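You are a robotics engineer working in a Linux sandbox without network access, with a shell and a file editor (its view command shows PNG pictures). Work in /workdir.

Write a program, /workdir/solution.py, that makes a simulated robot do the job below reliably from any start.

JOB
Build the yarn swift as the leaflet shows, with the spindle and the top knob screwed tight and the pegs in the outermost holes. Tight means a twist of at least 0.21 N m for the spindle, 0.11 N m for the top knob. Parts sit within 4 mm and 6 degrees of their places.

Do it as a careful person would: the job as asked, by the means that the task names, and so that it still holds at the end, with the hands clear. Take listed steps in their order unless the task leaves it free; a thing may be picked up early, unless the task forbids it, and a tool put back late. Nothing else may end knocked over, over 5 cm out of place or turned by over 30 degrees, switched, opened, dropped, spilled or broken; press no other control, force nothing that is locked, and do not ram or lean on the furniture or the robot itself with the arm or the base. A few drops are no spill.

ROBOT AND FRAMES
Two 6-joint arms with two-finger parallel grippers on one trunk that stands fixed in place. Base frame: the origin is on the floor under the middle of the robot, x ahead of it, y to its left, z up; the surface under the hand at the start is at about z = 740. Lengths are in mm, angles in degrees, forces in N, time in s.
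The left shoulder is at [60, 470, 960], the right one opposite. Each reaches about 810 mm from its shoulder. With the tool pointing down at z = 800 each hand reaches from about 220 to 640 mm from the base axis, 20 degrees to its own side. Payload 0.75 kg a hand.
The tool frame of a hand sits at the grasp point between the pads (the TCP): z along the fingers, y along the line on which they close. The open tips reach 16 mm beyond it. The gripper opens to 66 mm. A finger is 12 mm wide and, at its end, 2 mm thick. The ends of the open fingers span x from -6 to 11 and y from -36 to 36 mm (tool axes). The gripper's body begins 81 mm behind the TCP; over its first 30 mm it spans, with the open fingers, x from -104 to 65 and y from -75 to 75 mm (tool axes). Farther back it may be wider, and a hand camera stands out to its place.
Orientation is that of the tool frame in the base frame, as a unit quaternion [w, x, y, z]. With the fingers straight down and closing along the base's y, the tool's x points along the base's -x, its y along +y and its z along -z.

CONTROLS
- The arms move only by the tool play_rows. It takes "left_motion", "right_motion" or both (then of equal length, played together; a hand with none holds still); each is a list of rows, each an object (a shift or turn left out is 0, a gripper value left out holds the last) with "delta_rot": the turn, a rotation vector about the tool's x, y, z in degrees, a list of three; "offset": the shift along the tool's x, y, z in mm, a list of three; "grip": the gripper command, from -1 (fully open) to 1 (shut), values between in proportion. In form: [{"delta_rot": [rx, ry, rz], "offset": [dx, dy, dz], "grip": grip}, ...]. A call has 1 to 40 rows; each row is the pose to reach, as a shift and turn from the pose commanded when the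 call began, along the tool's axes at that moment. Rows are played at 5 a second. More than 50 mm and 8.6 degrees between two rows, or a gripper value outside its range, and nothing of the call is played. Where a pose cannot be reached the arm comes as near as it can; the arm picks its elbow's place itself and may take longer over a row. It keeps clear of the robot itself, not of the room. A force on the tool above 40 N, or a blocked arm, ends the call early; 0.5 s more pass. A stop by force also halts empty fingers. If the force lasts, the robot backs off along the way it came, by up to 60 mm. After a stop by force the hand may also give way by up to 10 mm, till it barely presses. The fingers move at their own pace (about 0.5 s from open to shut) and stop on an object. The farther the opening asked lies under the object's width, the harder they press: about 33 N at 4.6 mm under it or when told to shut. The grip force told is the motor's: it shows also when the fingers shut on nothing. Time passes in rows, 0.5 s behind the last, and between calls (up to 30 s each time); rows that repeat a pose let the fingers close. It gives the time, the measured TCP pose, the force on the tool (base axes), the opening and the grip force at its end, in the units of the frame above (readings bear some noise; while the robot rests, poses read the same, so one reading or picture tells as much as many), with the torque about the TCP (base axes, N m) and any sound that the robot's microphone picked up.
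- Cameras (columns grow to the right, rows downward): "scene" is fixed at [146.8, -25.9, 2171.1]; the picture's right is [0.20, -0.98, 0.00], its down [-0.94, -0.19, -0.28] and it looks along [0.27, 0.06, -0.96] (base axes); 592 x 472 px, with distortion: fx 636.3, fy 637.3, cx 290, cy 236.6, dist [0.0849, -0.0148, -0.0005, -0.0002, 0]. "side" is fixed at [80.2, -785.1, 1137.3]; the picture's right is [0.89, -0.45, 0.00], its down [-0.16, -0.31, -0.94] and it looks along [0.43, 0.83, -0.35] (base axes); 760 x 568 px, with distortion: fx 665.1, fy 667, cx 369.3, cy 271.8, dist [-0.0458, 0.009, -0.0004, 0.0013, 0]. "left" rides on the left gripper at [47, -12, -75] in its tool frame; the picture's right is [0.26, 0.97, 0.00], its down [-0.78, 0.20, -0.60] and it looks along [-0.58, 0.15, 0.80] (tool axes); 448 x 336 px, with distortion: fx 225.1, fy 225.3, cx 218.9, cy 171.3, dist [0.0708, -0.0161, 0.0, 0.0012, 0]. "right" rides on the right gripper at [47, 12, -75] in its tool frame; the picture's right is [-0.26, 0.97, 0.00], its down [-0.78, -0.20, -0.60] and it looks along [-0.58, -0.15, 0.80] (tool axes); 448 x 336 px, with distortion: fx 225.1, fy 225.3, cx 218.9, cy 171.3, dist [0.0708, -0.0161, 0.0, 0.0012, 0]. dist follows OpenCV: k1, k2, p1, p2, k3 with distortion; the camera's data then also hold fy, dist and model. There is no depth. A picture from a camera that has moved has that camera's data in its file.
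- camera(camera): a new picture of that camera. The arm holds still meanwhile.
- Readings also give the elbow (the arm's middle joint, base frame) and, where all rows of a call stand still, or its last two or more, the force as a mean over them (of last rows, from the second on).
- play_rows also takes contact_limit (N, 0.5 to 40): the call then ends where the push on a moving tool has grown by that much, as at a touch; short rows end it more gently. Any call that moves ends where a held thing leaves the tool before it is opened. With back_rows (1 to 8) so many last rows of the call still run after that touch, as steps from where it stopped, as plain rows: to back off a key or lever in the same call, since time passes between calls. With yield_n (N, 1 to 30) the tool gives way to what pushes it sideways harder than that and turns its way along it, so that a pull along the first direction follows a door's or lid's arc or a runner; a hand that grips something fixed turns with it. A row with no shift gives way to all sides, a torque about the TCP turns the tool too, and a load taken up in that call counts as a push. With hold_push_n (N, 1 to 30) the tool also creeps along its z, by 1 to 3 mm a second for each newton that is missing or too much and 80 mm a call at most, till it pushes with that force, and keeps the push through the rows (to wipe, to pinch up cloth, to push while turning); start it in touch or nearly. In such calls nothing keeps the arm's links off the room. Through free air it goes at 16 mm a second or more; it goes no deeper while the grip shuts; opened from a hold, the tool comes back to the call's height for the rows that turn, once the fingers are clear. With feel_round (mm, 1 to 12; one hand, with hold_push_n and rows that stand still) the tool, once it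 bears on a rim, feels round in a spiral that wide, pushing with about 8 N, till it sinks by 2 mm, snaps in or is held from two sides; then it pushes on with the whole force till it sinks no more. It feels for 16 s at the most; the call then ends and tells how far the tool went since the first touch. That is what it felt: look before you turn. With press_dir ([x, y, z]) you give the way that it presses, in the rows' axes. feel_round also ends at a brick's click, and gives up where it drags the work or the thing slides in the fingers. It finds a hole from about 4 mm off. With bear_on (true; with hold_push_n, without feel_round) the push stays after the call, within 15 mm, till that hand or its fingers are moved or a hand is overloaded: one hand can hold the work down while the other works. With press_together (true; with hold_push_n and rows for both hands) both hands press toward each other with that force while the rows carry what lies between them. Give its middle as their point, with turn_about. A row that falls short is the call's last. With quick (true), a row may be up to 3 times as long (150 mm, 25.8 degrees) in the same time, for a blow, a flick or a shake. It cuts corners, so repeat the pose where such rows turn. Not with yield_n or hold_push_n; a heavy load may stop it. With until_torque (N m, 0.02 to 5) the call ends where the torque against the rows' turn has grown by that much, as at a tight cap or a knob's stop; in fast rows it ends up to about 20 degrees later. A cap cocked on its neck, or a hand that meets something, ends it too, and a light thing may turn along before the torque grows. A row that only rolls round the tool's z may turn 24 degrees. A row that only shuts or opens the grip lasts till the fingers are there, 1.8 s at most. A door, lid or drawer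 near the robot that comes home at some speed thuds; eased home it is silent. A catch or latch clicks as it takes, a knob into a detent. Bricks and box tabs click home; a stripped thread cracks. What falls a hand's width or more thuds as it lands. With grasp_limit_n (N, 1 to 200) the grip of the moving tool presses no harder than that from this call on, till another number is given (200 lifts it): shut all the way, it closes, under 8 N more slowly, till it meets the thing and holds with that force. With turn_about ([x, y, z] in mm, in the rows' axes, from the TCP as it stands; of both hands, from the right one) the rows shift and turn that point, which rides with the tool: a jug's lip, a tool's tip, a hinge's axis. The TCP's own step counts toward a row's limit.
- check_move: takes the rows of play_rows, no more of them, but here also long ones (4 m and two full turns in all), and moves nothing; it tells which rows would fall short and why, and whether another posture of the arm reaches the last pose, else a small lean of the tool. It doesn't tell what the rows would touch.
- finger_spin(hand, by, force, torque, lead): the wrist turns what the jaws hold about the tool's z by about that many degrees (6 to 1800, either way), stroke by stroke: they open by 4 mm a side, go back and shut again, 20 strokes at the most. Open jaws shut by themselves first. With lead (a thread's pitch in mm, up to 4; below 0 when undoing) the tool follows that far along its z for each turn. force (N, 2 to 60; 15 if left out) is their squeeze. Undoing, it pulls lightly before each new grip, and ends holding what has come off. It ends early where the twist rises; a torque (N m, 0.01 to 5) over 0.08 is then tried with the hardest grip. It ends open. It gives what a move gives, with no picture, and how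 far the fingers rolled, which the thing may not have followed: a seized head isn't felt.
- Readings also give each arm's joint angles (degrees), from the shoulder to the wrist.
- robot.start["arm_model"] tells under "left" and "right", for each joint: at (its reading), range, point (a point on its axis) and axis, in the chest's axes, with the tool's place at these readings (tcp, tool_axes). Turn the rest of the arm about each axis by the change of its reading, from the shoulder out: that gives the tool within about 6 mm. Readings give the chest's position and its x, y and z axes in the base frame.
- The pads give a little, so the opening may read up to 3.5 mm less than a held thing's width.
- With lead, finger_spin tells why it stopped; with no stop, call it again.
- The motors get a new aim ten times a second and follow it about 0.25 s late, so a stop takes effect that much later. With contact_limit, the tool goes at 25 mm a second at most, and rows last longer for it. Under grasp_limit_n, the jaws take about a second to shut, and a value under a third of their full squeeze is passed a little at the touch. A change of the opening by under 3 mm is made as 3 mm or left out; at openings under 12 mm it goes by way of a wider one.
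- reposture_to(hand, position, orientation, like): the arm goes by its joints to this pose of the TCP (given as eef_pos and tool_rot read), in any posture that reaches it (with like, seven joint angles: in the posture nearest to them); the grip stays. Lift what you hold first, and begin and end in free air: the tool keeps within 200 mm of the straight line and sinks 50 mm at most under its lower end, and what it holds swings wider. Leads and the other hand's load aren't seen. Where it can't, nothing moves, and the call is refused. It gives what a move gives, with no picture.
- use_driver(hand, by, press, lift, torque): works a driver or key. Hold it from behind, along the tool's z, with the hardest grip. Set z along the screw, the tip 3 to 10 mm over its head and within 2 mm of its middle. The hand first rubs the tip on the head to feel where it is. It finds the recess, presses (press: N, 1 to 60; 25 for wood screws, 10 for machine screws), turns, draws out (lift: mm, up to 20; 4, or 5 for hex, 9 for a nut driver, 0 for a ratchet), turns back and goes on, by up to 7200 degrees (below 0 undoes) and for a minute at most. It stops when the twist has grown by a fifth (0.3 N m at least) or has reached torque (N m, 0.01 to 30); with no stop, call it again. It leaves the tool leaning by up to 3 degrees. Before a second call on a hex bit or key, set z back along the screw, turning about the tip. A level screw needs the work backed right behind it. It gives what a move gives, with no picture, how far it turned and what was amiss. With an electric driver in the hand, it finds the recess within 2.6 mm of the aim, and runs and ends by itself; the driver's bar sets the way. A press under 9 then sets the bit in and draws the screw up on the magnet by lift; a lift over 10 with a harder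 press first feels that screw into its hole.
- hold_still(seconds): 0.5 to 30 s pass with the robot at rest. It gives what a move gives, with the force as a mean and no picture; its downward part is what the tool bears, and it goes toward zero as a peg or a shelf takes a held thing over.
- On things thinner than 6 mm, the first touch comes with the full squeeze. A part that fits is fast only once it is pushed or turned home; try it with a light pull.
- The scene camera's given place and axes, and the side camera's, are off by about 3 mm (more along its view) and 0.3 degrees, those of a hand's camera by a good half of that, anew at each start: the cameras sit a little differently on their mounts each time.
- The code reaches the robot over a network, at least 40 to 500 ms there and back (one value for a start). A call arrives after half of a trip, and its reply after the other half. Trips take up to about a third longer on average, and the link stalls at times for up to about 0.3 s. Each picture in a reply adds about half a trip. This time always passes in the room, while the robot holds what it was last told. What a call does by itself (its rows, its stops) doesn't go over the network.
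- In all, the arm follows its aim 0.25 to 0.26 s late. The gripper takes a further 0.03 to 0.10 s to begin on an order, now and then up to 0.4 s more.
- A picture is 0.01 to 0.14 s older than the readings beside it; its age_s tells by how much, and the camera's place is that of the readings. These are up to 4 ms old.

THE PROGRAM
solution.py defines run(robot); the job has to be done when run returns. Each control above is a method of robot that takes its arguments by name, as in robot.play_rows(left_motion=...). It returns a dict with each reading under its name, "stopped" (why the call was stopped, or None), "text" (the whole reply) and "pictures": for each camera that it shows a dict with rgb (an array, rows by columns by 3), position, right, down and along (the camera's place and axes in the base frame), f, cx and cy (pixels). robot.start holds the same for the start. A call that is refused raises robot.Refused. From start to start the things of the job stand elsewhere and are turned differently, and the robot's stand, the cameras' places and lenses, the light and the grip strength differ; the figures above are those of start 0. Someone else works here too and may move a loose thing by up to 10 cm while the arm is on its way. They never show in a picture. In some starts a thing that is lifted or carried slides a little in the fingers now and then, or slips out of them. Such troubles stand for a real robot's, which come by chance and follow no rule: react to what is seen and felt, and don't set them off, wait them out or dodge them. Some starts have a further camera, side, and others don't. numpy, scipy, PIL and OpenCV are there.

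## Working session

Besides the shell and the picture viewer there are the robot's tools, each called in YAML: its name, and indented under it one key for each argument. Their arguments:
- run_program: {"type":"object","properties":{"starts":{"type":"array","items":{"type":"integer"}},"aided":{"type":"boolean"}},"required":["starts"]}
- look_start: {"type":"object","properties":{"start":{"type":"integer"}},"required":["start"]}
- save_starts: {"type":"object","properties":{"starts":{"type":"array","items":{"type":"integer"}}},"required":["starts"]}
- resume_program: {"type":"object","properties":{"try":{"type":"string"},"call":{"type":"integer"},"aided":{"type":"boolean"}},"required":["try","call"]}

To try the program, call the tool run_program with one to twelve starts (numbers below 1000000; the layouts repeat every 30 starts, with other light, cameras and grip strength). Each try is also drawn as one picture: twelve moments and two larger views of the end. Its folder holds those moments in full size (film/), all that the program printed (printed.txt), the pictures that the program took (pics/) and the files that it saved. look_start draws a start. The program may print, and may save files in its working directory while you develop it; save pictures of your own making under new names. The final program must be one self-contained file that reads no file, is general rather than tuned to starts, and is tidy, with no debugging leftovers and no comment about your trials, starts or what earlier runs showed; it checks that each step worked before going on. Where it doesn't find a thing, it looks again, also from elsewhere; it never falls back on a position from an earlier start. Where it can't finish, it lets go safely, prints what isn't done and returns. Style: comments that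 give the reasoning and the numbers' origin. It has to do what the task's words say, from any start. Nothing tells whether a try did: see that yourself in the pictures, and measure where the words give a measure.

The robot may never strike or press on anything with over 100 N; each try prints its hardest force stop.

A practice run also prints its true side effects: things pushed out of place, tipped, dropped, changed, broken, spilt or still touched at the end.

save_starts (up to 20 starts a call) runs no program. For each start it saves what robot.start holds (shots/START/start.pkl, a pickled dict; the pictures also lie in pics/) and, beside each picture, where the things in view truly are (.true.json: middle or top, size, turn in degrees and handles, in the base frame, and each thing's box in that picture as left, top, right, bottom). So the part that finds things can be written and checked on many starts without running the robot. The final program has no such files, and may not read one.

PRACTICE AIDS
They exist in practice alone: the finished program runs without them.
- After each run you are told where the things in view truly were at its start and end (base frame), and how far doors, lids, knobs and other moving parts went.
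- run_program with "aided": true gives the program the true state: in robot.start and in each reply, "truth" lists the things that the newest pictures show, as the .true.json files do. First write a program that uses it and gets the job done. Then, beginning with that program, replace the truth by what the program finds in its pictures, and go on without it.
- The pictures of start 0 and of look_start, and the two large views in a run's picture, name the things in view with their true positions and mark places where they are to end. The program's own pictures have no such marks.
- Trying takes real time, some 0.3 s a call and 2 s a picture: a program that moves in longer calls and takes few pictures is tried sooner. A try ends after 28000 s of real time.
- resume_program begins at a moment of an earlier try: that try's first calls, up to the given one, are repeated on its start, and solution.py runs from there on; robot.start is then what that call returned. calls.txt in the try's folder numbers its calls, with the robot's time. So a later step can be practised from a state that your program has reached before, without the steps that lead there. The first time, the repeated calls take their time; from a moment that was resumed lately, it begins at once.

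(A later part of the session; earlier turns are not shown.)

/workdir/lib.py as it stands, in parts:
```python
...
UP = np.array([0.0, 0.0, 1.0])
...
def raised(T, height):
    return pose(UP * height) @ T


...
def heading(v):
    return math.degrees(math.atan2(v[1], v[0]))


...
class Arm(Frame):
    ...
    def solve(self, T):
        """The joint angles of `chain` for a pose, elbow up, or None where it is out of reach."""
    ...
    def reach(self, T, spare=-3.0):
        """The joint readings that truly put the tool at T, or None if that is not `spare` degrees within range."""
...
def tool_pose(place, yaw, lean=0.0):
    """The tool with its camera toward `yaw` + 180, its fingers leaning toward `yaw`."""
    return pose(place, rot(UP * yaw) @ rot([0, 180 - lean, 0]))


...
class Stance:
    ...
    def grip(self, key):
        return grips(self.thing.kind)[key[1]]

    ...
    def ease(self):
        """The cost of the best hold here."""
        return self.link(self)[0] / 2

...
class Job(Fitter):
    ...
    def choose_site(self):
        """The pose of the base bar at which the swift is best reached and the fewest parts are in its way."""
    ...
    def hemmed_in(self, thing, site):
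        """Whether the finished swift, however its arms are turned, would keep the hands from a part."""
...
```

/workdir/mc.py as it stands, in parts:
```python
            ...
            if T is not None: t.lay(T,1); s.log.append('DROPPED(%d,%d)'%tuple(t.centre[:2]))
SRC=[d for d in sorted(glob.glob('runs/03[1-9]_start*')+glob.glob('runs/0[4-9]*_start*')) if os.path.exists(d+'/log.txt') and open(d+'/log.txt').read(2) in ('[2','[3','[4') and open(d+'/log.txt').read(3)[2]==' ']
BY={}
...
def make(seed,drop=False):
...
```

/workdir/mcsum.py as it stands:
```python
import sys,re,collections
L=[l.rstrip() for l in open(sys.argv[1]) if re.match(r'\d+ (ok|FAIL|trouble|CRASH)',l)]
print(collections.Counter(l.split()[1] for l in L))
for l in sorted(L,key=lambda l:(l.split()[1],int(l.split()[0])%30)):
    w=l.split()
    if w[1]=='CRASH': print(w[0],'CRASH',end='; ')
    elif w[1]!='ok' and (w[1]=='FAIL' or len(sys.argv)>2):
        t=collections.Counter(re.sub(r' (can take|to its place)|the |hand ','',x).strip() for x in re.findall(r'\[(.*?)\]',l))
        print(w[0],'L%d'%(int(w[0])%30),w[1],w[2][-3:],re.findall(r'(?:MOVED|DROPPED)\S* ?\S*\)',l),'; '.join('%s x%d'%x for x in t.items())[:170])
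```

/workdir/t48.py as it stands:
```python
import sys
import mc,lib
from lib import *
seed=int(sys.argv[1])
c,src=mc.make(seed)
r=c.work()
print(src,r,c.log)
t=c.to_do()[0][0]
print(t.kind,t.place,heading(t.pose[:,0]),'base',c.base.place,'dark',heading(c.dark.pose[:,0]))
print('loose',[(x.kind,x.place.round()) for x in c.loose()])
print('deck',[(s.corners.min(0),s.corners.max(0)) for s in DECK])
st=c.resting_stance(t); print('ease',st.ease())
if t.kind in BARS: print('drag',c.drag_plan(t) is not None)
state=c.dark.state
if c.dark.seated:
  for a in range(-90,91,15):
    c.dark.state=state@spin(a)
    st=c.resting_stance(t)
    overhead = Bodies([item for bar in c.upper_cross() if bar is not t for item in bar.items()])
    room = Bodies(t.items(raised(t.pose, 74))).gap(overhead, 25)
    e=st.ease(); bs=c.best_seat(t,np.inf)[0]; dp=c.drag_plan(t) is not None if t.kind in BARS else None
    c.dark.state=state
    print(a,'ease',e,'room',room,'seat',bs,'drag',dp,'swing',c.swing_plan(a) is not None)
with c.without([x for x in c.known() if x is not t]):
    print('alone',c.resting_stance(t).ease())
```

run_program:
  starts: [132,133,134,135,136,137,138,139,140,141]

```text
start 132: the program ran to its end; ended at 1628 s after 706 calls; force stops 0; side effects: none; picture: runs/040_start132/film.png
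truly, at the start (base frame, mm): swift base bar middle [465.0, 46.0, 752.0], turned 79.0 degrees; swift foot bar middle [333.0, 187.0, 752.0], turned -85.0 degrees; spacer middle [428.0, 245.0, 750.0], turned -61.0 degrees; thick washer middle [515.0, -196.0, 744.0], turned -60.0 degrees; swift arm middle [273.0, -230.0, 749.0], turned -84.0 degrees; swift arm middle [251.0, 214.0, 749.0], turned -88.0 degrees; thick washer middle [542.0, 3.0, 744.0], turned -85.0 degrees; yarn peg middle [378.0, -219.0, 807.0], turned -78.0 degrees; yarn peg middle [388.0, -265.0, 807.0], turned -78.0 degrees; yarn peg middle [398.0, -312.0, 807.0], turned -78.0 degrees; yarn peg middle [408.0, -359.0, 807.0], turned -78.0 degrees; spindle middle [545.0, 366.0, 755.0], turned -81.0 degrees; top knob middle [558.0, 122.0, 752.0], turned -179.0 degrees; peg block middle [393.0, -289.0, 755.0], turned -78.0 degrees; spindle block middle [418.0, 340.0, 754.0], turned -90.0 degrees; steel rod middle [486.0, -578.0, 836.0], turned -90.0 degrees
truly, at the end (base frame, mm): swift base bar middle [437.0, 97.0, 752.0], turned 60.0 degrees; swift foot bar middle [437.0, 97.0, 752.0], turned -30.0 degrees; spacer middle [438.0, 97.0, 796.0], turned -36.0 degrees; thick washer middle [437.0, 97.0, 836.0], turned 141.0 degrees; swift arm middle [437.0, 97.0, 823.0], turned -143.0 degrees; swift arm middle [437.0, 97.0, 823.0], turned -53.0 degrees; thick washer middle [437.0, 97.0, 810.0], turned -123.0 degrees; yarn peg middle [292.0, -11.0, 876.0], turned -53.0 degrees; yarn peg middle [547.0, -47.0, 876.0], turned 50.0 degrees; yarn peg middle [583.0, 204.0, 876.0], turned 141.0 degrees; yarn peg middle [327.0, 240.0, 876.0], turned -154.0 degrees; spindle middle [437.0, 97.0, 798.0],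 turned 16.0 degrees; top knob middle [437.0, 97.0, 853.0], turned -146.0 degrees; steel rod middle [486.0, -628.0, 836.0], turned -90.0 degrees; steel rod middle [486.0, -678.0, 836.0], turned -90.0 degrees; steel rod middle [486.0, -578.0, 836.0], turned -90.0 degrees
The swift is built.

start 133: the program ran to its end; ended at 1460 s after 706 calls; force stops 0; side effects: none; picture: runs/040_start133/film.png
truly, at the start (base frame, mm): swift base bar middle [498.0, 59.0, 752.0], turned -25.0 degrees; swift foot bar middle [346.0, 313.0, 752.0], turned -86.0 degrees; spacer middle [441.0, 314.0, 750.0], turned 158.0 degrees; thick washer middle [394.0, -110.0, 744.0], turned 86.0 degrees; swift arm middle [280.0, -220.0, 749.0], turned -90.0 degrees; swift arm middle [255.0, 199.0, 749.0], turned -88.0 degrees; thick washer middle [501.0, -103.0, 744.0], turned -140.0 degrees; yarn peg middle [345.0, -227.0, 807.0], turned -81.0 degrees; yarn peg middle [353.0, -275.0, 807.0], turned -81.0 degrees; yarn peg middle [361.0, -322.0, 807.0], turned -81.0 degrees; yarn peg middle [368.0, -369.0, 807.0], turned -81.0 degrees; spindle middle [445.0, 228.0, 755.0], turned 146.0 degrees; top knob middle [674.0, 275.0, 752.0], turned -27.0 degrees; peg block middle [357.0, -298.0, 755.0], turned -81.0 degrees; spindle block middle [468.0, 390.0, 754.0], turned -90.0 degrees
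truly, at the end (base frame, mm): swift base bar middle [446.0, 87.0, 752.0], turned 39.0 degrees; swift foot bar middle [446.0, 87.0, 752.0], turned -50.0 degrees; spacer middle [446.0, 87.0, 796.0], turned 169.0 degrees; thick washer middle [446.0, 87.0, 836.0], turned 133.0 degrees; swift arm middle [447.0, 87.0, 823.0], turned 76.0 degrees; swift arm middle [447.0, 87.0, 823.0], turned 165.0 degrees; thick washer middle [447.0, 87.0, 810.0], turned -75.0 degrees; yarn peg middle [403.0, -88.0, 876.0], turned -75.0 degrees; yarn peg middle [272.0, 134.0, 876.0], turned -165.0 degrees; yarn peg middle [491.0, 263.0, 876.0], turned 107.0 degrees; yarn peg middle [621.0, 40.0, 876.0], turned 89.0 degrees; spindle middle [446.0, 87.0, 798.0], turned 134.0 degrees; top knob middle [446.0, 87.0, 853.0], turned -49.0 degrees; cork brake ring middle [328.0, -680.0, 744.0], turned -90.0 degrees; cork brake ring middle [358.0, -600.0, 744.0], turned -90.0 degrees; yarn guide post middle [458.0, -690.0, 808.0], turned -90.0 degrees
The swift is built.

start 134: the program ran to its end; ended at 1197 s after 648 calls; force stops 0; side effects: none; picture: runs/040_start134/film.png
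truly, at the start (base frame, mm): swift base bar middle [447.0, 10.0, 752.0], turned 81.0 degrees; swift foot bar middle [362.0, 363.0, 752.0], turned 93.0 degrees; spacer middle [544.0, 177.0, 750.0], turned -22.0 degrees; thick washer middle [368.0, -287.0, 744.0], turned 44.0 degrees; swift arm middle [271.0, -216.0, 749.0], turned -88.0 degrees; swift arm middle [270.0, 250.0, 749.0], turned -97.0 degrees; thick washer middle [532.0, -76.0, 744.0], turned 16.0 degrees; yarn peg middle [550.0, -234.0, 807.0], turned -120.0 degrees; yarn peg middle [526.0, -275.0, 807.0], turned -120.0 degrees; yarn peg middle [502.0, -317.0, 807.0], turned -120.0 degrees; yarn peg middle [478.0, -358.0, 807.0], turned -120.0 degrees; spindle middle [454.0, 194.0, 755.0], turned -7.0 degrees; top knob middle [555.0, 340.0, 752.0], turned -82.0 degrees; peg block middle [514.0, -296.0, 755.0], turned -120.0 degrees; steel rod middle [536.0, -528.0, 836.0], turned -90.0 degrees; steel rod middle [536.0, -578.0, 836.0], turned -90.0 degrees
truly, at the end (base frame, mm): swift base bar middle [408.0, 59.0, 752.0], turned -152.0 degrees; swift foot bar middle [408.0, 58.0, 752.0], turned -62.0 degrees; spacer middle [408.0, 59.0, 796.0], turned -43.0 degrees; thick washer middle [408.0, 58.0, 836.0], turned 108.0 degrees; swift arm middle [409.0, 59.0, 823.0], turned -79.0 degrees; swift arm middle [409.0, 59.0, 823.0], turned -170.0 degrees; thick washer middle [409.0, 59.0, 810.0], turned -130.0 degrees; yarn peg middle [444.0, -119.0, 876.0], turned -109.0 degrees; yarn peg middle [230.0, 26.0, 876.0], turned 159.0 degrees; yarn peg middle [587.0, 92.0, 876.0], turned 114.0 degrees; yarn peg middle [373.0, 236.0, 876.0], turned 132.0 degrees; spindle middle [408.0, 59.0, 798.0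], turned -153.0 degrees; top knob middle [408.0, 59.0, 853.0], turned -121.0 degrees; cork brake ring middle [328.0, -680.0, 744.0], turned -90.0 degrees; cork brake ring middle [358.0, -600.0, 744.0], turned -90.0 degrees; yarn guide post middle [458.0, -690.0, 808.0], turned -90.0 degrees
The swift is built.

start 135: the program ran to its end; ended at 1422 s after 803 calls; force stops 0; side effects: none; picture: runs/040_start135/film.png
truly, at the start (base frame, mm): swift base bar middle [617.0, -213.0, 752.0], turned 102.0 degrees; swift foot bar middle [368.0, 196.0, 752.0], turned -90.0 degrees; spacer middle [589.0, 325.0, 750.0], turned 110.0 degrees; thick washer middle [256.0, -235.0, 744.0], turned -127.0 degrees; swift arm middle [386.0, -215.0, 749.0], turned -85.0 degrees; swift arm middle [286.0, 214.0, 749.0], turned -88.0 degrees; thick washer middle [652.0, 123.0, 744.0], turned 170.0 degrees; yarn peg middle [491.0, -124.0, 807.0], turned -78.0 degrees; yarn peg middle [501.0, -171.0, 807.0], turned -78.0 degrees; yarn peg middle [511.0, -218.0, 807.0], turned -78.0 degrees; yarn peg middle [520.0, -265.0, 807.0], turned -78.0 degrees; spindle middle [491.0, 244.0, 755.0], turned 108.0 degrees; top knob middle [547.0, 9.0, 752.0], turned 156.0 degrees; peg block middle [506.0, -194.0, 755.0], turned -78.0 degrees; steel rod middle [536.0, -528.0, 836.0], turned -90.0 degrees; steel rod middle [536.0, -578.0, 836.0], turned -90.0 degrees
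truly, at the end (base frame, mm): swift base bar middle [477.0, 165.0, 752.0], turned 80.0 degrees; swift foot bar middle [477.0, 165.0, 752.0], turned -10.0 degrees; spacer middle [477.0, 164.0, 796.0], turned 72.0 degrees; thick washer middle [477.0, 165.0, 836.0], turned 34.0 degrees; swift arm middle [477.0, 165.0, 823.0], turned 57.0 degrees; swift arm middle [477.0, 165.0, 823.0], turned 146.0 degrees; thick washer middle [477.0, 165.0, 810.0], turned -119.0 degrees; yarn peg middle [377.0, 14.0, 876.0], turned -63.0 degrees; yarn peg middle [327.0, 267.0, 876.0], turned -136.0 degrees; yarn peg middle [577.0, 316.0, 876.0], turned 135.0 degrees; yarn peg middle [626.0, 63.0, 876.0], turned 57.0 degrees; spindle middle [477.0, 165.0, 798.0], turned 17.0 degrees; top knob middle [477.0, 165.0, 853.0], turned -146.0 degrees; cork brake ring middle [328.0, -680.0, 744.0], turned -90.0 degrees; cork brake ring middle [358.0, -600.0, 744.0], turned -90.0 degrees; yarn guide post middle [458.0, -690.0, 808.0], turned -90.0 degrees
The swift is built.

start 136: the program ran to its end; ended at 1244 s after 637 calls; force stops 0; side effects: none; picture: runs/040_start136/film.png
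truly, at the start (base frame, mm): swift base bar middle [480.0, -35.0, 752.0], turned 144.0 degrees; swift foot bar middle [366.0, 300.0, 752.0], turned -92.0 degrees; spacer middle [627.0, 130.0, 750.0], turned -64.0 degrees; thick washer middle [645.0, -223.0, 744.0], turned -17.0 degrees; swift arm middle [307.0, -151.0, 749.0], turned -90.0 degrees; swift arm middle [273.0, 271.0, 749.0], turned -97.0 degrees; thick washer middle [536.0, 197.0, 744.0], turned -104.0 degrees; yarn peg middle [433.0, -185.0, 807.0], turned -107.0 degrees; yarn peg middle [419.0, -231.0, 807.0], turned -107.0 degrees; yarn peg middle [405.0, -277.0, 807.0], turned -107.0 degrees; yarn peg middle [391.0, -323.0, 807.0], turned -107.0 degrees; spindle middle [507.0, 303.0, 755.0], turned 169.0 degrees; top knob middle [607.0, 243.0, 752.0], turned 42.0 degrees; peg block middle [412.0, -254.0, 755.0], turned -107.0 degrees; cork brake ring middle [328.0, -470.0, 744.0], turned -90.0 degrees; steel rod middle [536.0, -478.0, 836.0], turned -90.0 degrees
truly, at the end (base frame, mm): swift base bar middle [436.0, 118.0, 752.0], turned 80.0 degrees; swift foot bar middle [436.0, 118.0, 752.0], turned -10.0 degrees; spacer middle [437.0, 119.0, 796.0], turned -62.0 degrees; thick washer middle [437.0, 119.0, 836.0], turned -153.0 degrees; swift arm middle [437.0, 118.0, 823.0], turned 134.0 degrees; swift arm middle [437.0, 118.0, 823.0], turned -136.0 degrees; thick washer middle [437.0, 119.0, 810.0], turned 80.0 degrees; yarn peg middle [307.0, -8.0, 876.0], turned -91.0 degrees; yarn peg middle [562.0, -12.0, 876.0], turned 14.0 degrees; yarn peg middle [312.0, 249.0, 876.0], turned 122.0 degrees; yarn peg middle [567.0, 244.0, 876.0], turned 147.0 degrees; spindle middle [436.0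, 118.0, 798.0], turned 15.0 degrees; top knob middle [436.0, 118.0, 853.0], turned 71.0 degrees; cork brake ring middle [328.0, -630.0, 744.0], turned -90.0 degrees; yarn guide post middle [458.0, -640.0, 808.0], turned -90.0 degrees; cork brake ring middle [358.0, -550.0, 744.0], turned -90.0 degrees
The swift is built.

start 137: the program ran to its end; ended at 1446 s after 715 calls; force stops 0; side effects: none; picture: runs/040_start137/film.png
truly, at the start (base frame, mm): swift base bar middle [362.0, 187.0, 752.0], turned 48.0 degrees; swift foot bar middle [298.0, 471.0, 752.0], turned -78.0 degrees; spacer middle [601.0, 361.0, 750.0], turned 60.0 degrees; thick washer middle [415.0, -111.0, 744.0], turned -70.0 degrees; swift arm middle [567.0, -85.0, 749.0], turned -89.0 degrees; swift arm middle [215.0, 315.0, 749.0], turned -91.0 degrees; thick washer middle [587.0, 541.0, 744.0], turned 54.0 degrees; yarn peg middle [268.0, -81.0, 807.0], turned -105.0 degrees; yarn peg middle [255.0, -128.0, 807.0], turned -105.0 degrees; yarn peg middle [242.0, -174.0, 807.0], turned -105.0 degrees; yarn peg middle [230.0, -220.0, 807.0], turned -105.0 degrees; spindle middle [541.0, 232.0, 755.0], turned -68.0 degrees; top knob middle [449.0, 335.0, 752.0], turned 37.0 degrees; peg block middle [249.0, -151.0, 755.0], turned -105.0 degrees; spindle block middle [418.0, 540.0, 754.0], turned -90.0 degrees; leaflet middle [720.0, 46.0, 873.0], turned -94.0 degrees
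truly, at the end (base frame, mm): swift base bar middle [407.0, 132.0, 752.0], turned -152.0 degrees; swift foot bar middle [408.0, 132.0, 752.0], turned 119.0 degrees; spacer middle [408.0, 132.0, 796.0], turned 62.0 degrees; thick washer middle [407.0, 132.0, 810.0], turned -175.0 degrees; swift arm middle [407.0, 132.0, 823.0], turned -4.0 degrees; swift arm middle [407.0, 132.0, 823.0], turned -95.0 degrees; thick washer middle [407.0, 132.0, 836.0], turned -132.0 degrees; yarn peg middle [391.0, -48.0, 876.0], turned -110.0 degrees; yarn peg middle [588.0, 119.0, 876.0], turned -140.0 degrees; yarn peg middle [226.0, 145.0, 876.0], turned 161.0 degrees; yarn peg middle [423.0, 313.0, 876.0], turned 127.0 degrees; spindle middle [407.0, 132.0, 798.0], turned -180.0 degrees; top knob middle [407.0, 132.0, 853.0], turned 9.0 degrees; yarn guide post middle [408.0, -540.0, 808.0], turned -90.0 degrees; cork brake ring middle [278.0, -530.0, 744.0], turned -90.0 degrees; lazy kate base middle [401.0, -750.0, 761.0], turned -90.0 degrees
The swift is built.

start 138: the program ran to its end; ended at 1530 s after 808 calls; force stops 0; side effects: none; picture: runs/040_start138/film.png
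truly, at the start (base frame, mm): swift base bar middle [566.0, -97.0, 752.0], turned -102.0 degrees; swift foot bar middle [388.0, 284.0, 752.0], turned -102.0 degrees; spacer middle [572.0, 231.0, 750.0], turned -38.0 degrees; thick washer middle [562.0, 115.0, 744.0], turned 157.0 degrees; swift arm middle [284.0, -77.0, 749.0], turned 87.0 degrees; swift arm middle [247.0, 379.0, 749.0], turned 89.0 degrees; thick washer middle [433.0, 38.0, 744.0], turned 158.0 degrees; yarn peg middle [461.0, -78.0, 807.0], turned -90.0 degrees; yarn peg middle [461.0, -126.0, 807.0], turned -90.0 degrees; yarn peg middle [461.0, -174.0, 807.0], turned -90.0 degrees; yarn peg middle [461.0, -222.0, 807.0], turned -90.0 degrees; spindle middle [600.0, 401.0, 755.0], turned -159.0 degrees; top knob middle [405.0, 104.0, 752.0], turned 107.0 degrees; peg block middle [461.0, -150.0, 755.0], turned -90.0 degrees; cork brake ring middle [328.0, -420.0, 744.0], turned -90.0 degrees; steel rod middle [536.0, -428.0, 836.0], turned -90.0 degrees
truly, at the end (base frame, mm): swift base bar middle [466.0, 205.0, 752.0], turned -93.0 degrees; swift foot bar middle [466.0, 205.0, 752.0], turned -2.0 degrees; spacer middle [466.0, 206.0, 796.0], turned -7.0 degrees; thick washer middle [466.0, 205.0, 810.0], turned -20.0 degrees; swift arm middle [466.0, 206.0, 823.0], turned -37.0 degrees; swift arm middle [466.0, 205.0, 823.0], turned -126.0 degrees; thick washer middle [466.0, 205.0, 836.0], turned 80.0 degrees; yarn peg middle [359.0, 60.0, 876.0], turned -81.0 degrees; yarn peg middle [611.0, 97.0, 876.0], turned 8.0 degrees; yarn peg middle [574.0, 351.0, 876.0], turned 95.0 degrees; yarn peg middle [321.0, 314.0, 876.0], turned -171.0 degrees; spindle middle [466.0, 205.0, 798.0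], turned 0.0 degrees; top knob middle [466.0, 205.0, 853.0], turned 40.0 degrees; cork brake ring middle [328.0, -580.0, 744.0], turned -90.0 degrees; yarn guide post middle [458.0, -590.0, 808.0], turned -90.0 degrees; cork brake ring middle [358.0, -500.0, 744.0], turned -90.0 degrees
The swift is built.

start 139: the program ran to its end; ended at 1264 s after 715 calls; force stops 0; side effects: none; picture: runs/040_start139/film.png
truly, at the start (base frame, mm): swift base bar middle [532.0, -159.0, 752.0], turned -167.0 degrees; swift foot bar middle [351.0, 60.0, 752.0], turned 90.0 degrees; spacer middle [604.0, 319.0, 750.0], turned 8.0 degrees; thick washer middle [708.0, -254.0, 744.0], turned -89.0 degrees; swift arm middle [267.0, -265.0, 749.0], turned 96.0 degrees; swift arm middle [262.0, 204.0, 749.0], turned 82.0 degrees; thick washer middle [535.0, 29.0, 744.0], turned 12.0 degrees; yarn peg middle [424.0, -261.0, 807.0], turned -69.0 degrees; yarn peg middle [441.0, -306.0, 807.0], turned -69.0 degrees; yarn peg middle [459.0, -350.0, 807.0], turned -69.0 degrees; yarn peg middle [477.0, -395.0, 807.0], turned -69.0 degrees; spindle middle [509.0, 265.0, 755.0], turned -101.0 degrees; top knob middle [569.0, 181.0, 752.0], turned 23.0 degrees; peg block middle [450.0, -328.0, 755.0], turned -69.0 degrees; steel rod middle [536.0, -528.0, 836.0], turned -90.0 degrees; cork brake ring middle [328.0, -520.0, 744.0], turned -90.0 degrees
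truly, at the end (base frame, mm): swift base bar middle [436.0, 121.0, 752.0], turned -92.0 degrees; swift foot bar middle [436.0, 121.0, 752.0], turned 179.0 degrees; spacer middle [436.0, 121.0, 796.0], turned -78.0 degrees; thick washer middle [436.0, 121.0, 836.0], turned -117.0 degrees; swift arm middle [436.0, 121.0, 823.0], turned 48.0 degrees; swift arm middle [436.0, 121.0, 823.0], turned 138.0 degrees; thick washer middle [436.0, 121.0, 810.0], turned -63.0 degrees; yarn peg middle [314.0, -12.0, 876.0], turned -43.0 degrees; yarn peg middle [571.0, 1.0, 876.0], turned 63.0 degrees; yarn peg middle [558.0, 255.0, 876.0], turned 151.0 degrees; yarn peg middle [301.0, 242.0, 876.0], turned -120.0 degrees; spindle middle [436.0, 121.0, 798.0], turned 10.0 degrees; top knob middle [436.0, 121.0, 853.0], turned -17.0 degrees; cork brake ring middle [328.0, -680.0, 744.0], turned -90.0 degrees; cork brake ring middle [358.0, -600.0, 744.0], turned -90.0 degrees; yarn guide post middle [458.0, -690.0, 808.0], turned -90.0 degrees
The swift is built.

start 140: the program ran to its end; ended at 1795 s after 958 calls; force stops 0; side effects: none; picture: runs/040_start140/film.png
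truly, at the start (base frame, mm): swift base bar middle [598.0, 135.0, 752.0], turned -55.0 degrees; swift foot bar middle [420.0, 403.0, 752.0], turned -85.0 degrees; spacer middle [781.0, 436.0, 750.0], turned -116.0 degrees; thick washer middle [543.0, -59.0, 744.0], turned -123.0 degrees; swift arm middle [313.0, -95.0, 749.0], turned -95.0 degrees; swift arm middle [329.0, 422.0, 749.0], turned -91.0 degrees; thick washer middle [456.0, 188.0, 744.0], turned 76.0 degrees; yarn peg middle [403.0, -39.0, 807.0], turned -81.0 degrees; yarn peg middle [410.0, -86.0, 807.0], turned -81.0 degrees; yarn peg middle [418.0, -133.0, 807.0], turned -81.0 degrees; yarn peg middle [425.0, -181.0, 807.0], turned -81.0 degrees; spindle middle [556.0, 380.0, 755.0], turned 153.0 degrees; top knob middle [467.0, 105.0, 752.0], turned -152.0 degrees; peg block middle [414.0, -110.0, 755.0], turned -81.0 degrees; cork brake ring middle [378.0, -370.0, 744.0], turned -90.0 degrees; steel rod middle [586.0, -378.0, 836.0], turned -90.0 degrees
truly, at the end (base frame, mm): swift base bar middle [480.0, 218.0, 752.0], turned 28.0 degrees; swift foot bar middle [480.0, 218.0, 752.0], turned -61.0 degrees; spacer middle [480.0, 218.0, 796.0], turned -33.0 degrees; thick washer middle [480.0, 218.0, 836.0], turned -70.0 degrees; swift arm middle [480.0, 218.0, 823.0], turned 48.0 degrees; swift arm middle [480.0, 218.0, 823.0], turned -41.0 degrees; thick washer middle [480.0, 218.0, 810.0], turned 88.0 degrees; yarn peg middle [600.0, 353.0, 876.0], turned -42.0 degrees; yarn peg middle [343.0, 337.0, 876.0], turned 35.0 degrees; yarn peg middle [616.0, 99.0, 876.0], turned 138.0 degrees; yarn peg middle [359.0, 84.0, 876.0], turned -53.0 degrees; spindle middle [480.0, 218.0, 798.0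], turned 178.0 degrees; top knob middle [480.0, 218.0, 853.0], turned 153.0 degrees; cork brake ring middle [378.0, -530.0, 744.0], turned -90.0 degrees; yarn guide post middle [508.0, -540.0, 808.0], turned -90.0 degrees; cork brake ring middle [408.0, -450.0, 744.0], turned -90.0 degrees
The swift is built.

start 141: the program ran to its end; ended at 1317 s after 702 calls; force stops 0; side effects: none; picture: runs/040_start141/film.png
truly, at the start (base frame, mm): swift base bar middle [484.0, 14.0, 752.0], turned -176.0 degrees; swift foot bar middle [357.0, 198.0, 752.0], turned -90.0 degrees; spacer middle [344.0, 383.0, 750.0], turned 93.0 degrees; thick washer middle [518.0, -158.0, 744.0], turned 39.0 degrees; swift arm middle [289.0, -262.0, 749.0], turned 95.0 degrees; swift arm middle [281.0, 216.0, 749.0], turned -90.0 degrees; thick washer middle [516.0, 309.0, 744.0], turned 89.0 degrees; yarn peg middle [445.0, -210.0, 807.0], turned -115.0 degrees; yarn peg middle [425.0, -253.0, 807.0], turned -115.0 degrees; yarn peg middle [405.0, -297.0, 807.0], turned -115.0 degrees; yarn peg middle [385.0, -341.0, 807.0], turned -115.0 degrees; spindle middle [507.0, 165.0, 755.0], turned 137.0 degrees; top knob middle [584.0, 256.0, 752.0], turned -75.0 degrees; spindle block middle [468.0, 390.0, 754.0], turned -90.0 degrees; peg block middle [415.0, -275.0, 755.0], turned -115.0 degrees
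truly, at the end (base frame, mm): swift base bar middle [466.0, 121.0, 752.0], turned 85.0 degrees; swift foot bar middle [466.0, 121.0, 752.0], turned -4.0 degrees; spacer middle [466.0, 121.0, 796.0], turned 92.0 degrees; thick washer middle [466.0, 122.0, 836.0], turned 74.0 degrees; swift arm middle [466.0, 122.0, 823.0], turned 49.0 degrees; swift arm middle [466.0, 122.0, 823.0], turned 138.0 degrees; thick washer middle [466.0, 122.0, 810.0], turned 180.0 degrees; yarn peg middle [346.0, -14.0, 876.0], turned -87.0 degrees; yarn peg middle [330.0, 242.0, 876.0], turned 150.0 degrees; yarn peg middle [585.0, 258.0, 876.0], turned 82.0 degrees; yarn peg middle [602.0, 2.0, 876.0], turned 49.0 degrees; spindle middle [466.0, 121.0, 798.0], turned 136.0 degrees; top knob middle [466.0, 121.0, 853.0], turned -75.0 degrees; cork brake ring middle [328.0, -680.0, 744.0], turned -90.0 degrees; cork brake ring middle [358.0, -600.0, 744.0], turned -90.0 degrees; yarn guide post middle [458.0, -690.0, 808.0], turned -90.0 degrees
The swift is built.
```

```bash
cd /workdir; python3 mcsum.py mc/c11a.txt all; for d in runs/040_start*; do echo "== $d"; grep -hE "TROUBLE|RETRY|RECOVER|work free|drag|tight at" $d/log.txt | cut -c1-170; grep -h "tighten" $d/log.txt | awk '{printf "%s ", $4}'; echo; done; head -5 runs/040_start132/log.txt; cat runs/040_start132/printed.txt | tail -5
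```

```text
Counter({'ok': 128, 'FAIL': 2, 'trouble': 1, 'CRASH': 1})
145 CRASH; 102 L12 FAIL 12 ['MOVED washer(482,-261)'] knob no can take knob x1
112 L22 FAIL t52 [] knob no can take knob x1
122 L2 trouble t62 ['MOVED washer(284,129)'] light no clear way for left x1
== runs/040_start132
[66 171] TROUBLE foot bar the foot bar lies otherwise than was planned for 
[98 231] RETRY the foot bar does not go into its place
[107 247] RETRY the foot bar does not go into its place
[230 561] tight at 4.82
[556 1314] tight at 100.76
0.13 0.4 0.41 0.08 0.13 0.11 0.17 0.17 0.14 0.18 0.17 0.14 0.2 0.25 
== runs/040_start133
[194 463] tight at 4.55
[289 631] TROUBLE dark arm the dark arm or its place is not seen as expected 
[537 1163] tight at 100.76
0.03 0.06 0.07 0.03 0.09 0.12 0.05 0.12 0.08 0.01 0.08 0.21 0.23 0.21 0.16 0.16 0.15 0.08 -0.02 0.01 0.12 0.07 0.21 0.3 0.32 0.09 0.16 0.13 0.11 0.17 0.11 0.11 0.26 0.27 
== runs/040_start134
[83 168] TROUBLE spindle the spindle lies otherwise than was planned for 
[85 174] RECOVER <run_path>.Trouble: the spindle lies otherwise than was planned for
[190 420] tight at 5.33
[289 576] TROUBLE dark arm the dark arm is not seen on the swift 
[353 683] RETRY the washer does not go into its place
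[478 944] tight at 100.97
0.04 0.05 0.01 0.09 0.11 0.22 0.24 0.28 0.28 0.13 0.17 0.16 0.14 0.17 0.1 0.22 0.25 
== runs/040_start135
[110 213] TROUBLE foot bar the foot bar lies otherwise than was planned for 
[243 497] tight at 5.07
[383 706] RETRY the light arm does not go into its place
[404 728] RETRY the light arm does not go into its place
[475 842] RETRY the washer does not go into its place
[488 855] RETRY the washer does not go into its place
[606 1126] tight at 101.01
0.04 0.31 0.29 0.13 0.13 0.17 0.16 0.21 0.16 0.16 0.16 0.26 0.27 
== runs/040_start136
[185 417] tight at 5.93
[249 512] RETRY the washer does not go into its place
[490 997] tight at 100.94
0.21 0.25 0.27 0.23 0.18 0.23 0.3 0.27 0.2 0.21 0.23 0.28 0.23 0.22 0.2 0.15 0.16 0.2 0.13 0.17 0.23 0.32 0.35 0.11 0.17 0.19 0.17 0.23 0.33 
== runs/040_start137
[72 163] RETRY the foot bar does not go into its place
[210 495] tight at 5.0
[352 758] TROUBLE light arm no clear way for the left hand 
[430 894] RETRY the washer does not go into its place
[552 1179] tight at 101.06
[579 1220] RETRY the peg has caught on the rim of its hole
0.05 0.06 0.1 0.06 0.18 0.17 0.22 0.28 0.25 0.39 0.38 0.05 0.16 0.2 0.19 
== runs/040_start138
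[237 512] tight at 5.21
[499 1065] tight at 100.98
[554 1152] RETRY the peg has caught on the rim of its hole
[569 1169] RETRY the peg has caught on the rim of its hole
[640 1278] RETRY the peg has caught on the rim of its hole
[779 1490] RETRY the peg has caught on the rim of its hole
0.1 0.04 0.11 0.04 0.14 0.1 0.04 0.14 0.04 0.12 0.07 0.22 0.27 0.22 0.23 0.22 0.21 0.19 0.08 0.06 0.21 0.28 0.18 0.39 0.39 -0.0 0.17 0.13 0.14 0.2 0.2 
== runs/040_start139
[73 151] RETRY the foot bar does not go into its place
[215 442] tight at 4.99
[331 606] RETRY the dark arm does not go into its place
[418 733] RETRY the washer does not go into its place
[427 742] RETRY the washer does not go into its place
[550 1013] tight at 101.07
0.02 0.04 0.03 0.09 0.06 0.04 0.09 0.03 0.1 0.07 0.1 0.05 0.04 0.01 0.17 0.14 0.18 0.06 0.03 0.18 0.15 0.11 0.28 0.31 0.09 0.27 0.37 
== runs/040_start140
[141 285] RETRY the spindle does not go into its place
[248 547] tight at 4.85
[476 942] RETRY the washer does not go into its place
[606 1249] tight at 100.84
[693 1396] RETRY a pose is out of the right hand's reach
[696 1406] RETRY a pose is out of the right hand's reach
[696 1406] TROUBLE peg a pose is out of the right hand's reach 
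[709 1432] RETRY the peg does not go into its place
[793 1568] RETRY the peg has caught on the rim of its hole
[806 1585] RETRY the peg has caught on the rim of its hole
[827 1611] RETRY the peg has caught on the rim of its hole
[844 1632] RETRY the peg has caught on the rim of its hole
[869 1664] RETRY the peg has caught on the rim of its hole
0.19 0.19 0.21 0.18 0.15 0.18 0.13 0.13 0.14 0.1 0.08 0.04 -0.02 0.13 0.22 0.24 0.32 0.36 0.04 0.16 0.32 0.33 
== runs/040_start141
[192 421] tight at 5.43
[219 461] RETRY the spacer does not go into its place
[307 603] RETRY the dark arm does not go into its place
[516 1026] tight at 100.89
[685 1294] RETRY the peg has caught on the rim of its hole
0.24 0.35 0.34 0.13 0.17 0.13 0.13 0.14 0.17 0.18 0.26 
[3 9] find peg block True [(0.8, 0.98, array([ 397., -289.]))]
[3 9] find spindle block True [(0.93, 1.0, array([422., 342.]))]
[3 9] find light arm True [(0.84, 0.81, array([255., 216.])), (0.71, 0.47, array([252., 328.]))]
[3 9] find dark arm True [(0.93, 0.95, array([ 276., -231.]))]
[3 9] find foot bar True [(0.89, 0.94, array([336., 189.]))]
The swift is built.
```

View /workdir/runs/040_start140/film.png

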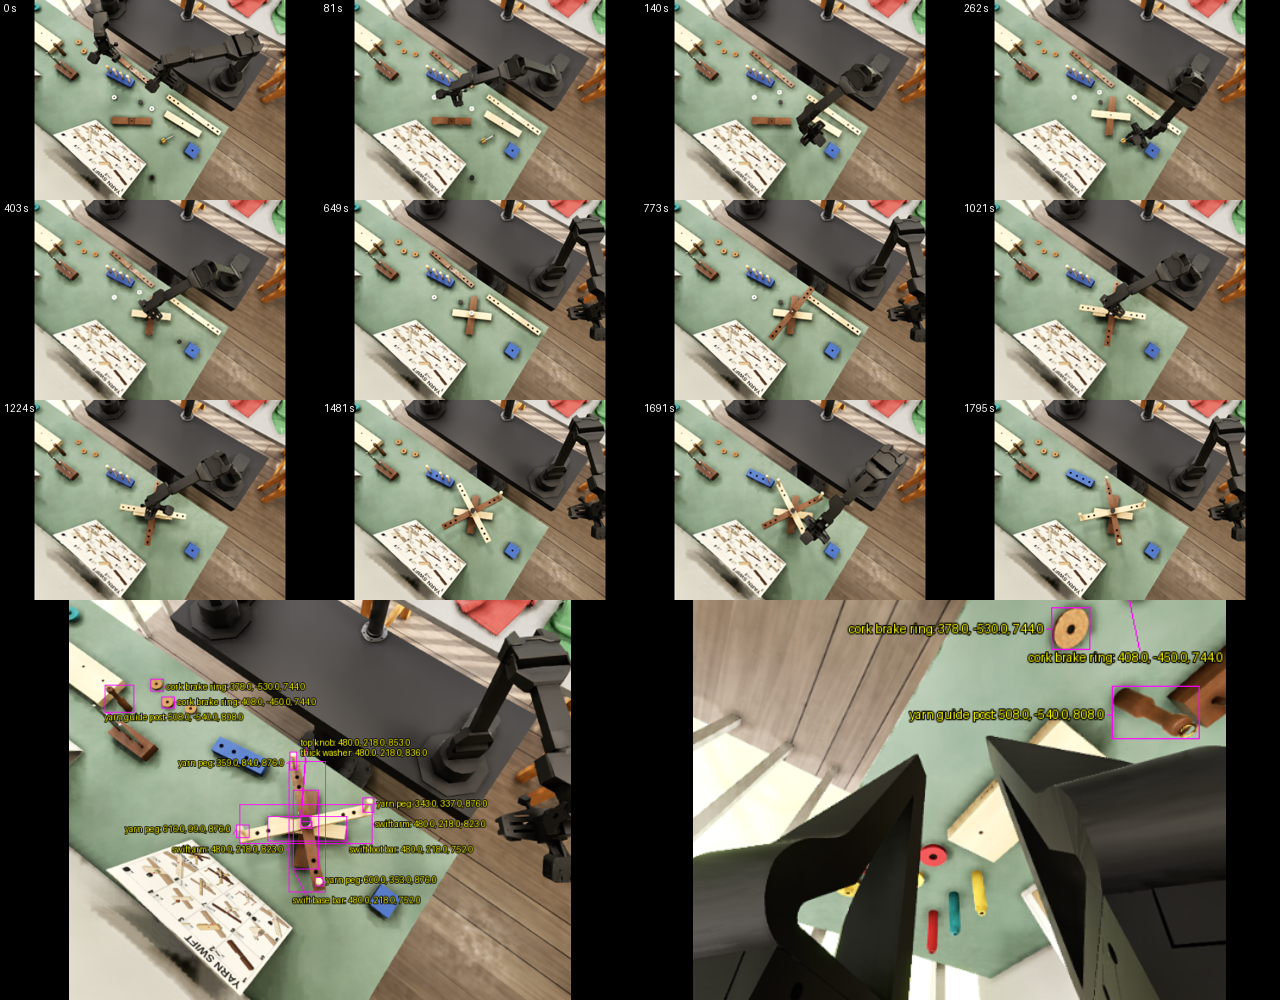

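```bash
cd /workdir; grep -A12 "^145 CRASH" mc/c11a.txt | cut -c1-250; grep -E "^(102|112|122) " mc/c11a.txt | cut -c1-500; export OMP_NUM_THREADS=1 OPENBLAS_NUM_THREADS=1; python3 t48.py 102 2>&1 | cut -c1-250 | tail -18
```

```text
145 CRASH lib.py", line 2524, in work
    self.advance()
    ~~~~~~~~~~~~^^
  File "/workdir/lib.py", line 2469, in advance
    self.seek(thing)
    ~~~~~~~~~^^^^^^^
  File "/workdir/lib.py", line 1362, in seek
    self.belief.fit(view, self.shown(view), self.screens(view), (7, 5, 3, 3))
                          ~~~~~~~~~~^^^^^^
  File "/workdir/lib.py", line 1179, in shown
    camera = inverse(view.camera.pose)
                     ^^^^^^^^^^^
AttributeError: 'NoneType' object has no attribute 'camera'
102 FAIL 12 30s 1042 base:l12 >(420,30) foot:l0 spindle:l52 MOVED washer(482,-261) spacer:l0 washer:r33 dark:r11 light:l0 washer:r12 [knob no hand can take the knob to its place ]
112 FAIL 3_start52 22s 1380 peg:r12 washer:r23 >(505,-75) peg:r12 base:l19* >(525,140) foot:l0 spindle:l46* spacer:l12 washer:r12 >(445,15) washer:l12 dark:l34 light:l12 washer:r0 >(340,-30) washer:l12 [knob no hand can take the knob to its place ]
122 trouble 4_start62 44s 2542 DRAG base:r0 >(350,5) base:l0 >(420,180) spacer:l0 >(545,335) foot:l0 spindle:l39* spacer:l11 washer:l0 dark:r0 >(290,-190) dark:r12 >(410,-10) dark:l12 MOVED washer(284,129) swing75 light:l16* [light no clear way for the left hand ] >(230,215) light:l16* >(410,-10) light:l12 washer:l0 knob:r11 >(275,-25) knob:l0 peg:r11 swing-60 peg:r11 swing-90 peg:r11 swing-90 peg:r11
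knob [527.04 117.99 740.  ] -178.84989836735878 base [446.57  89.76 740.  ] dark -60.000000057442215
loose [('knob', array([527., 118., 740.]))]
deck [(array([-350., -610.,  780.]), array([181., 610., 835.])), (array([ -15., -545.,  835.]), array([ 135., -395.,  990.])), (array([-15., 395., 835.]), array([135., 545., 990.]))]
ease inf
-90 ease inf room -9.204437013231967 seat inf drag None swing True
-75 ease inf room 5.347885482910385 seat inf drag None swing True
-60 ease inf room 23.981141468577164 seat inf drag None swing True
-45 ease inf room 16.490814784333708 seat inf drag None swing True
-30 ease inf room -3.3747846867965166 seat inf drag None swing True
-15 ease inf room -12.0 seat inf drag None swing True
0 ease inf room -9.204437013231967 seat inf drag None swing True
15 ease inf room 5.347885482910385 seat inf drag None swing True
30 ease inf room 23.98114146857722 seat inf drag None swing True
45 ease inf room 16.490814784333708 seat inf drag None swing True
60 ease inf room -3.374784686796488 seat inf drag None swing True
75 ease inf room -12.0 seat inf drag None swing True
90 ease inf room -9.204437013231967 seat inf drag None swing True
alone 0.11603394578970448
```

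```bash
cd /workdir; grep -nE "^\[(6[6-9][0-9]|70[0-9]) " runs/040_start140/log.txt | grep -vE "lower|fit |explain" | cut -c1-220 | head -40; echo; grep -nE "^\[(34[0-9]|35[0-9]|36[0-5]) " runs/040_start137/log.txt | grep -vE "lower|fit |explain" | cut -c1-220 | head -20
```

```text
551:[661 1337] peg depth 0.75 15.22
553:[665 1343] seated peg [-0.13  0.05  1.01] [-0.16  0.12 -0.  ]
554:[667 1350] review [('spindle', 0, 0), ('washer', 0, 0), ('spacer', 0, 0)]
555:[667 1350] nudged [] blank []
556:[667 1350] SAVED peg_667 after call 667
557:[667 1350] present peg 3.63 -75
559:[669 1358] sight light arm [-0.13  0.21 -0.  ]
561:[671 1360] sight light arm [0.08 0.09 0.01]
562:[676 1367] shut light arm 33.8 34
564:[680 1374] fetch peg 2.21 ('right', 18.921258772559725, (19, 32, 0.0, False))
566:[683 1385] sight peg [ 0.47  0.32 -0.  ]
568:[685 1388] sight peg [-0.14 -0.14  0.  ]
569:[690 1394] shut peg 17.5 19
571:[691 1394] clasp [ 0.12 -0.27 -0.14] [-0.01  0.19  0.02]
573:[693 1396] in hand [-0.91 -0.03  1.2 ] [ 0.02 -1.37  0.  ]
574:[693 1396] RETRY a pose is out of the right hand's reach
575:[696 1406] review [('spindle', 0, 0), ('washer', 1, 4), ('washer', 0, 0), ('spacer', 0, 0), ('peg', 2, 9), ('peg', 0, 0)]
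576:[696 1406] nudged [] blank []
577:[696 1406] RETRY a pose is out of the right hand's reach
578:[696 1406] TROUBLE peg a pose is out of the right hand's reach 
580:[699 1419] in hand [-0.22  0.09 -0.73] [-0.09  0.1   0.01]
583:[701 1421] in hand [ 0.03 -0.01 -0.  ] [-0.07  0.06  0.01]
592:[709 1432] RETRY the peg does not go into its place

404:[341 740] review [('washer', 0, 0), ('spacer', 0, 0)]
405:[341 740] nudged [] blank []
406:[341 740] SAVED lightarm_341 after call 341
407:[341 740] present light arm 6.64 0
408:[341 740] fetch light arm inf None
409:[341 740] shift light arm left 16.0 (34, 44, 1.2, True) [435. 410. 740.]
411:[343 748] sight light arm [-0.21  0.36  0.  ]
413:[345 750] sight light arm [0.03 0.04 0.  ]
414:[349 756] shut light arm 36.1 34
416:[350 756] clasp [ 0.07 -0.2  -0.06] [ 0.15 -0.06 -0.09]
419:[352 758] in hand [0.2  0.44 5.66] [2.44 3.28 0.28]
420:[352 758] TROUBLE light arm no clear way for the left hand 
421:[356 764] down [-3.25 -0.64 -0.29]
423:[359 768] sight light arm [-3.88 -0.48  0.  ]
424:[361 774] review [('washer', 0, 0), ('spacer', 0, 0)]
425:[361 774] nudged [] blank []
426:[361 774] SAVED lightarm_361 after call 361
427:[361 774] present light arm 5.33 0
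428:[361 774] fetch light arm inf None
429:[361 774] shift light arm left 16.0 (34, 44, 1.2, True) [435. 410. 740.]
```

```bash
cd /workdir; export OMP_NUM_THREADS=1 OPENBLAS_NUM_THREADS=1; sed -i "s#+glob.glob('runs/0\[4-9\]\*_start\*')#+glob.glob('runs/0[4-9]*_start*')*('new' in sys.argv)#" mc.py; grep -n "^SRC" mc.py | cut -c1-160; cat >> t48.py <<'E'
goal=c.goal(t,raised(c.base.pose,107.7),3.3); print('goal ease',goal.ease(), 'hemmed',c.hemmed_in(t,c.base.pose))
E
python3 t48.py 102 2>&1 | cut -c1-330 | grep -v "^deck" > /tmp/a; python3 t48.py 112 2>&1 | cut -c1-330 | grep -v "^deck" > /tmp/b; cat /tmp/a /tmp/b
```

```text
74:SRC=[d for d in sorted(glob.glob('runs/03[1-9]_start*')+glob.glob('runs/0[4-9]*_start*')*('new' in sys.argv)) if os.path.exists(d+'/log.txt') and open(d+'/lo
12 no hand can take the knob to its place ['base bar:l12', '>(420,30)', 'foot bar:l0', 'spindle:l52', 'MOVED washer(482,-261)', 'spacer:l0', 'washer:r33', 'dark arm:r11', 'light arm:l0', 'washer:r12', '[knob no hand can take the knob to its place ]', '[knob no hand can take the knob to its place ]', '[knob no hand can take the k
knob [555.67 123.59 740.  ] -178.767604157901 base [421.57  29.76 740.  ] dark 70.0
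loose [('knob', array([556., 124., 740.]))]
ease 1.585104512314914
-90 ease 1.585104512314914 room 25 seat inf drag None swing True
-75 ease 0.705624295183666 room 25 seat inf drag None swing True
-60 ease 0.705624295183666 room 25 seat inf drag None swing True
-45 ease 1.9157820799857865 room -3.1569876626514883 seat inf drag None swing True
-30 ease inf room -10.624335267528608 seat inf drag None swing True
-15 ease inf room 24.523322054185826 seat inf drag None swing True
0 ease 1.585104512314914 room 25 seat inf drag None swing True
15 ease 0.705624295183666 room 25 seat inf drag None swing True
30 ease 0.705624295183666 room 25 seat inf drag None swing True
45 ease 1.9157820799857865 room -3.1569876626514883 seat inf drag None swing True
60 ease inf room -10.624335267528494 seat inf drag None swing True
75 ease inf room 24.523322054185883 seat inf drag None swing True
90 ease 1.585104512314914 room 25 seat inf drag None swing True
alone 0.2749687419478785
goal ease inf hemmed False
runs/033_start52 no hand can take the knob to its place ['peg:r12', 'washer:r23', '>(505,-75)', 'peg:r12', 'base bar:l19*', '>(525,140)', 'foot bar:l0', 'spindle:l46*', 'spacer:l12', 'washer:r12', '>(445,15)', 'washer:l12', 'dark arm:l34', 'light arm:l12', 'washer:r0', '>(340,-30)', 'washer:l12', '[knob no hand can take the knob
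knob [465.35 351.96 740.  ] 17.482878663190622 base [526.91 140.41 740.  ] dark -35.000000000000014
loose [('knob', array([465., 352., 740.]))]
ease 0.009340158355909676
-90 ease 0.009340158355909676 room 25 seat inf drag None swing True
-75 ease 0.009340158355909676 room 25 seat inf drag None swing True
-60 ease 0.009340158355909676 room 25 seat inf drag None swing True
-45 ease 0.0773834190240434 room 5.683708020422301 seat inf drag None swing True
-30 ease 0.21607843042307562 room 9.815984146023936 seat inf drag None swing True
-15 ease 0.009340158355909676 room 25 seat inf drag None swing True
0 ease 0.009340158355909676 room 25 seat inf drag None swing True
15 ease 0.009340158355909676 room 25 seat inf drag None swing True
30 ease 0.009340158355909676 room 25 seat inf drag None swing True
45 ease 0.07738341902404633 room 5.6837080204221735 seat inf drag None swing True
60 ease 0.21607843042307534 room 9.81598414602405 seat inf drag None swing True
75 ease 0.009340158355909676 room 25 seat inf drag None swing True
90 ease 0.009340158355909676 room 25 seat inf drag None swing True
alone 0.009340158355909676
goal ease inf hemmed False
```

```bash
cd /workdir; export OMP_NUM_THREADS=1 OPENBLAS_NUM_THREADS=1; cat > t51.py <<'E'
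import sys
import mc,lib
from lib import *
for seed in map(int,sys.argv[1:]):
    c,src=mc.make(seed)
    site=c.choose_site(); place=site[:3,3]
    print(seed,place,c.left.state.round(1))
    for arm in c.arms[:1]:
        for z in (40,118,150,170,178):
            T=tool_pose(place + UP * z, heading(place - arm.shoulder))
            q=arm.solve(T); r=arm.reach(T,-30)
            print(z,None if q is None else q.round(1),None if r is None else r.round(1))
    g=c.goal(c.part['knob'],raised(site,107.7),3.3)
    for key in g.bounds:
        if key[0] is c.left: print((g.copies[0]@g.grip(key).tool)[:3,3]-place,g.rise)
E
python3 t51.py 102 112
```

```text
102 [420.  30. 740.] [ 1.4 -0.8 -0.4  3.  -0.1  4.2 -5.8  6.3  5.7 -0.2 -0.  -0.6 -0.4  0.1 -0.1 -0.4]
40 [50.7 56.9 51.5  0.  71.7  0. ] [49.2 60.5 46.7 -3.1 73.9 -4.2]
118 [50.7 51.4 46.8  0.  81.8  0. ] [49.2 55.3 41.8 -3.1 84.1 -4.2]
150 [50.7 50.3 42.7  0.  87.  -0. ] [49.2 54.5 37.2 -3.1 89.5 -4.2]
170 [50.7 50.2 39.2  0.  90.6  0. ] [49.2 54.8 32.9 -3.1 93.5 -4.2]
178 [50.7 50.3 37.5  0.  92.2  0. ] [49.2 55.1 30.7 -3.1 95.4 -4.2]
[  0.    0.  132.7] 31.3
112 [525. 140. 740.] [-0.9  0.2 -0.7  7.8 -1.9  0.6 -1.   6.5  0.9 -0.2 -0.1 -0.8 -0.9 -0.  -0.3  0.3]
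40 [35.4 57.3 50.6 -0.  72.1  0. ] [36.7 59.3 48.4 -7.9 75.8 -0.1]
118 [35.4 51.9 45.8 -0.  82.3 -0. ] [36.7 54.2 43.2 -7.9 86.1 -0.1]
150 [35.4 50.9 41.6 -0.  87.5 -0. ] [36.7 53.5 38.4 -7.9 91.6 -0.1]
170 [35.4 50.8 37.9 -0.  91.2 -0. ] [36.7 53.8 34.  -7.9 95.7 -0.1]
178 [35.4 51.  36.2 -0.  92.9  0. ] [36.7 54.1 31.7 -7.9 97.6 -0.1]
[  0.    0.  132.7] 31.3
```

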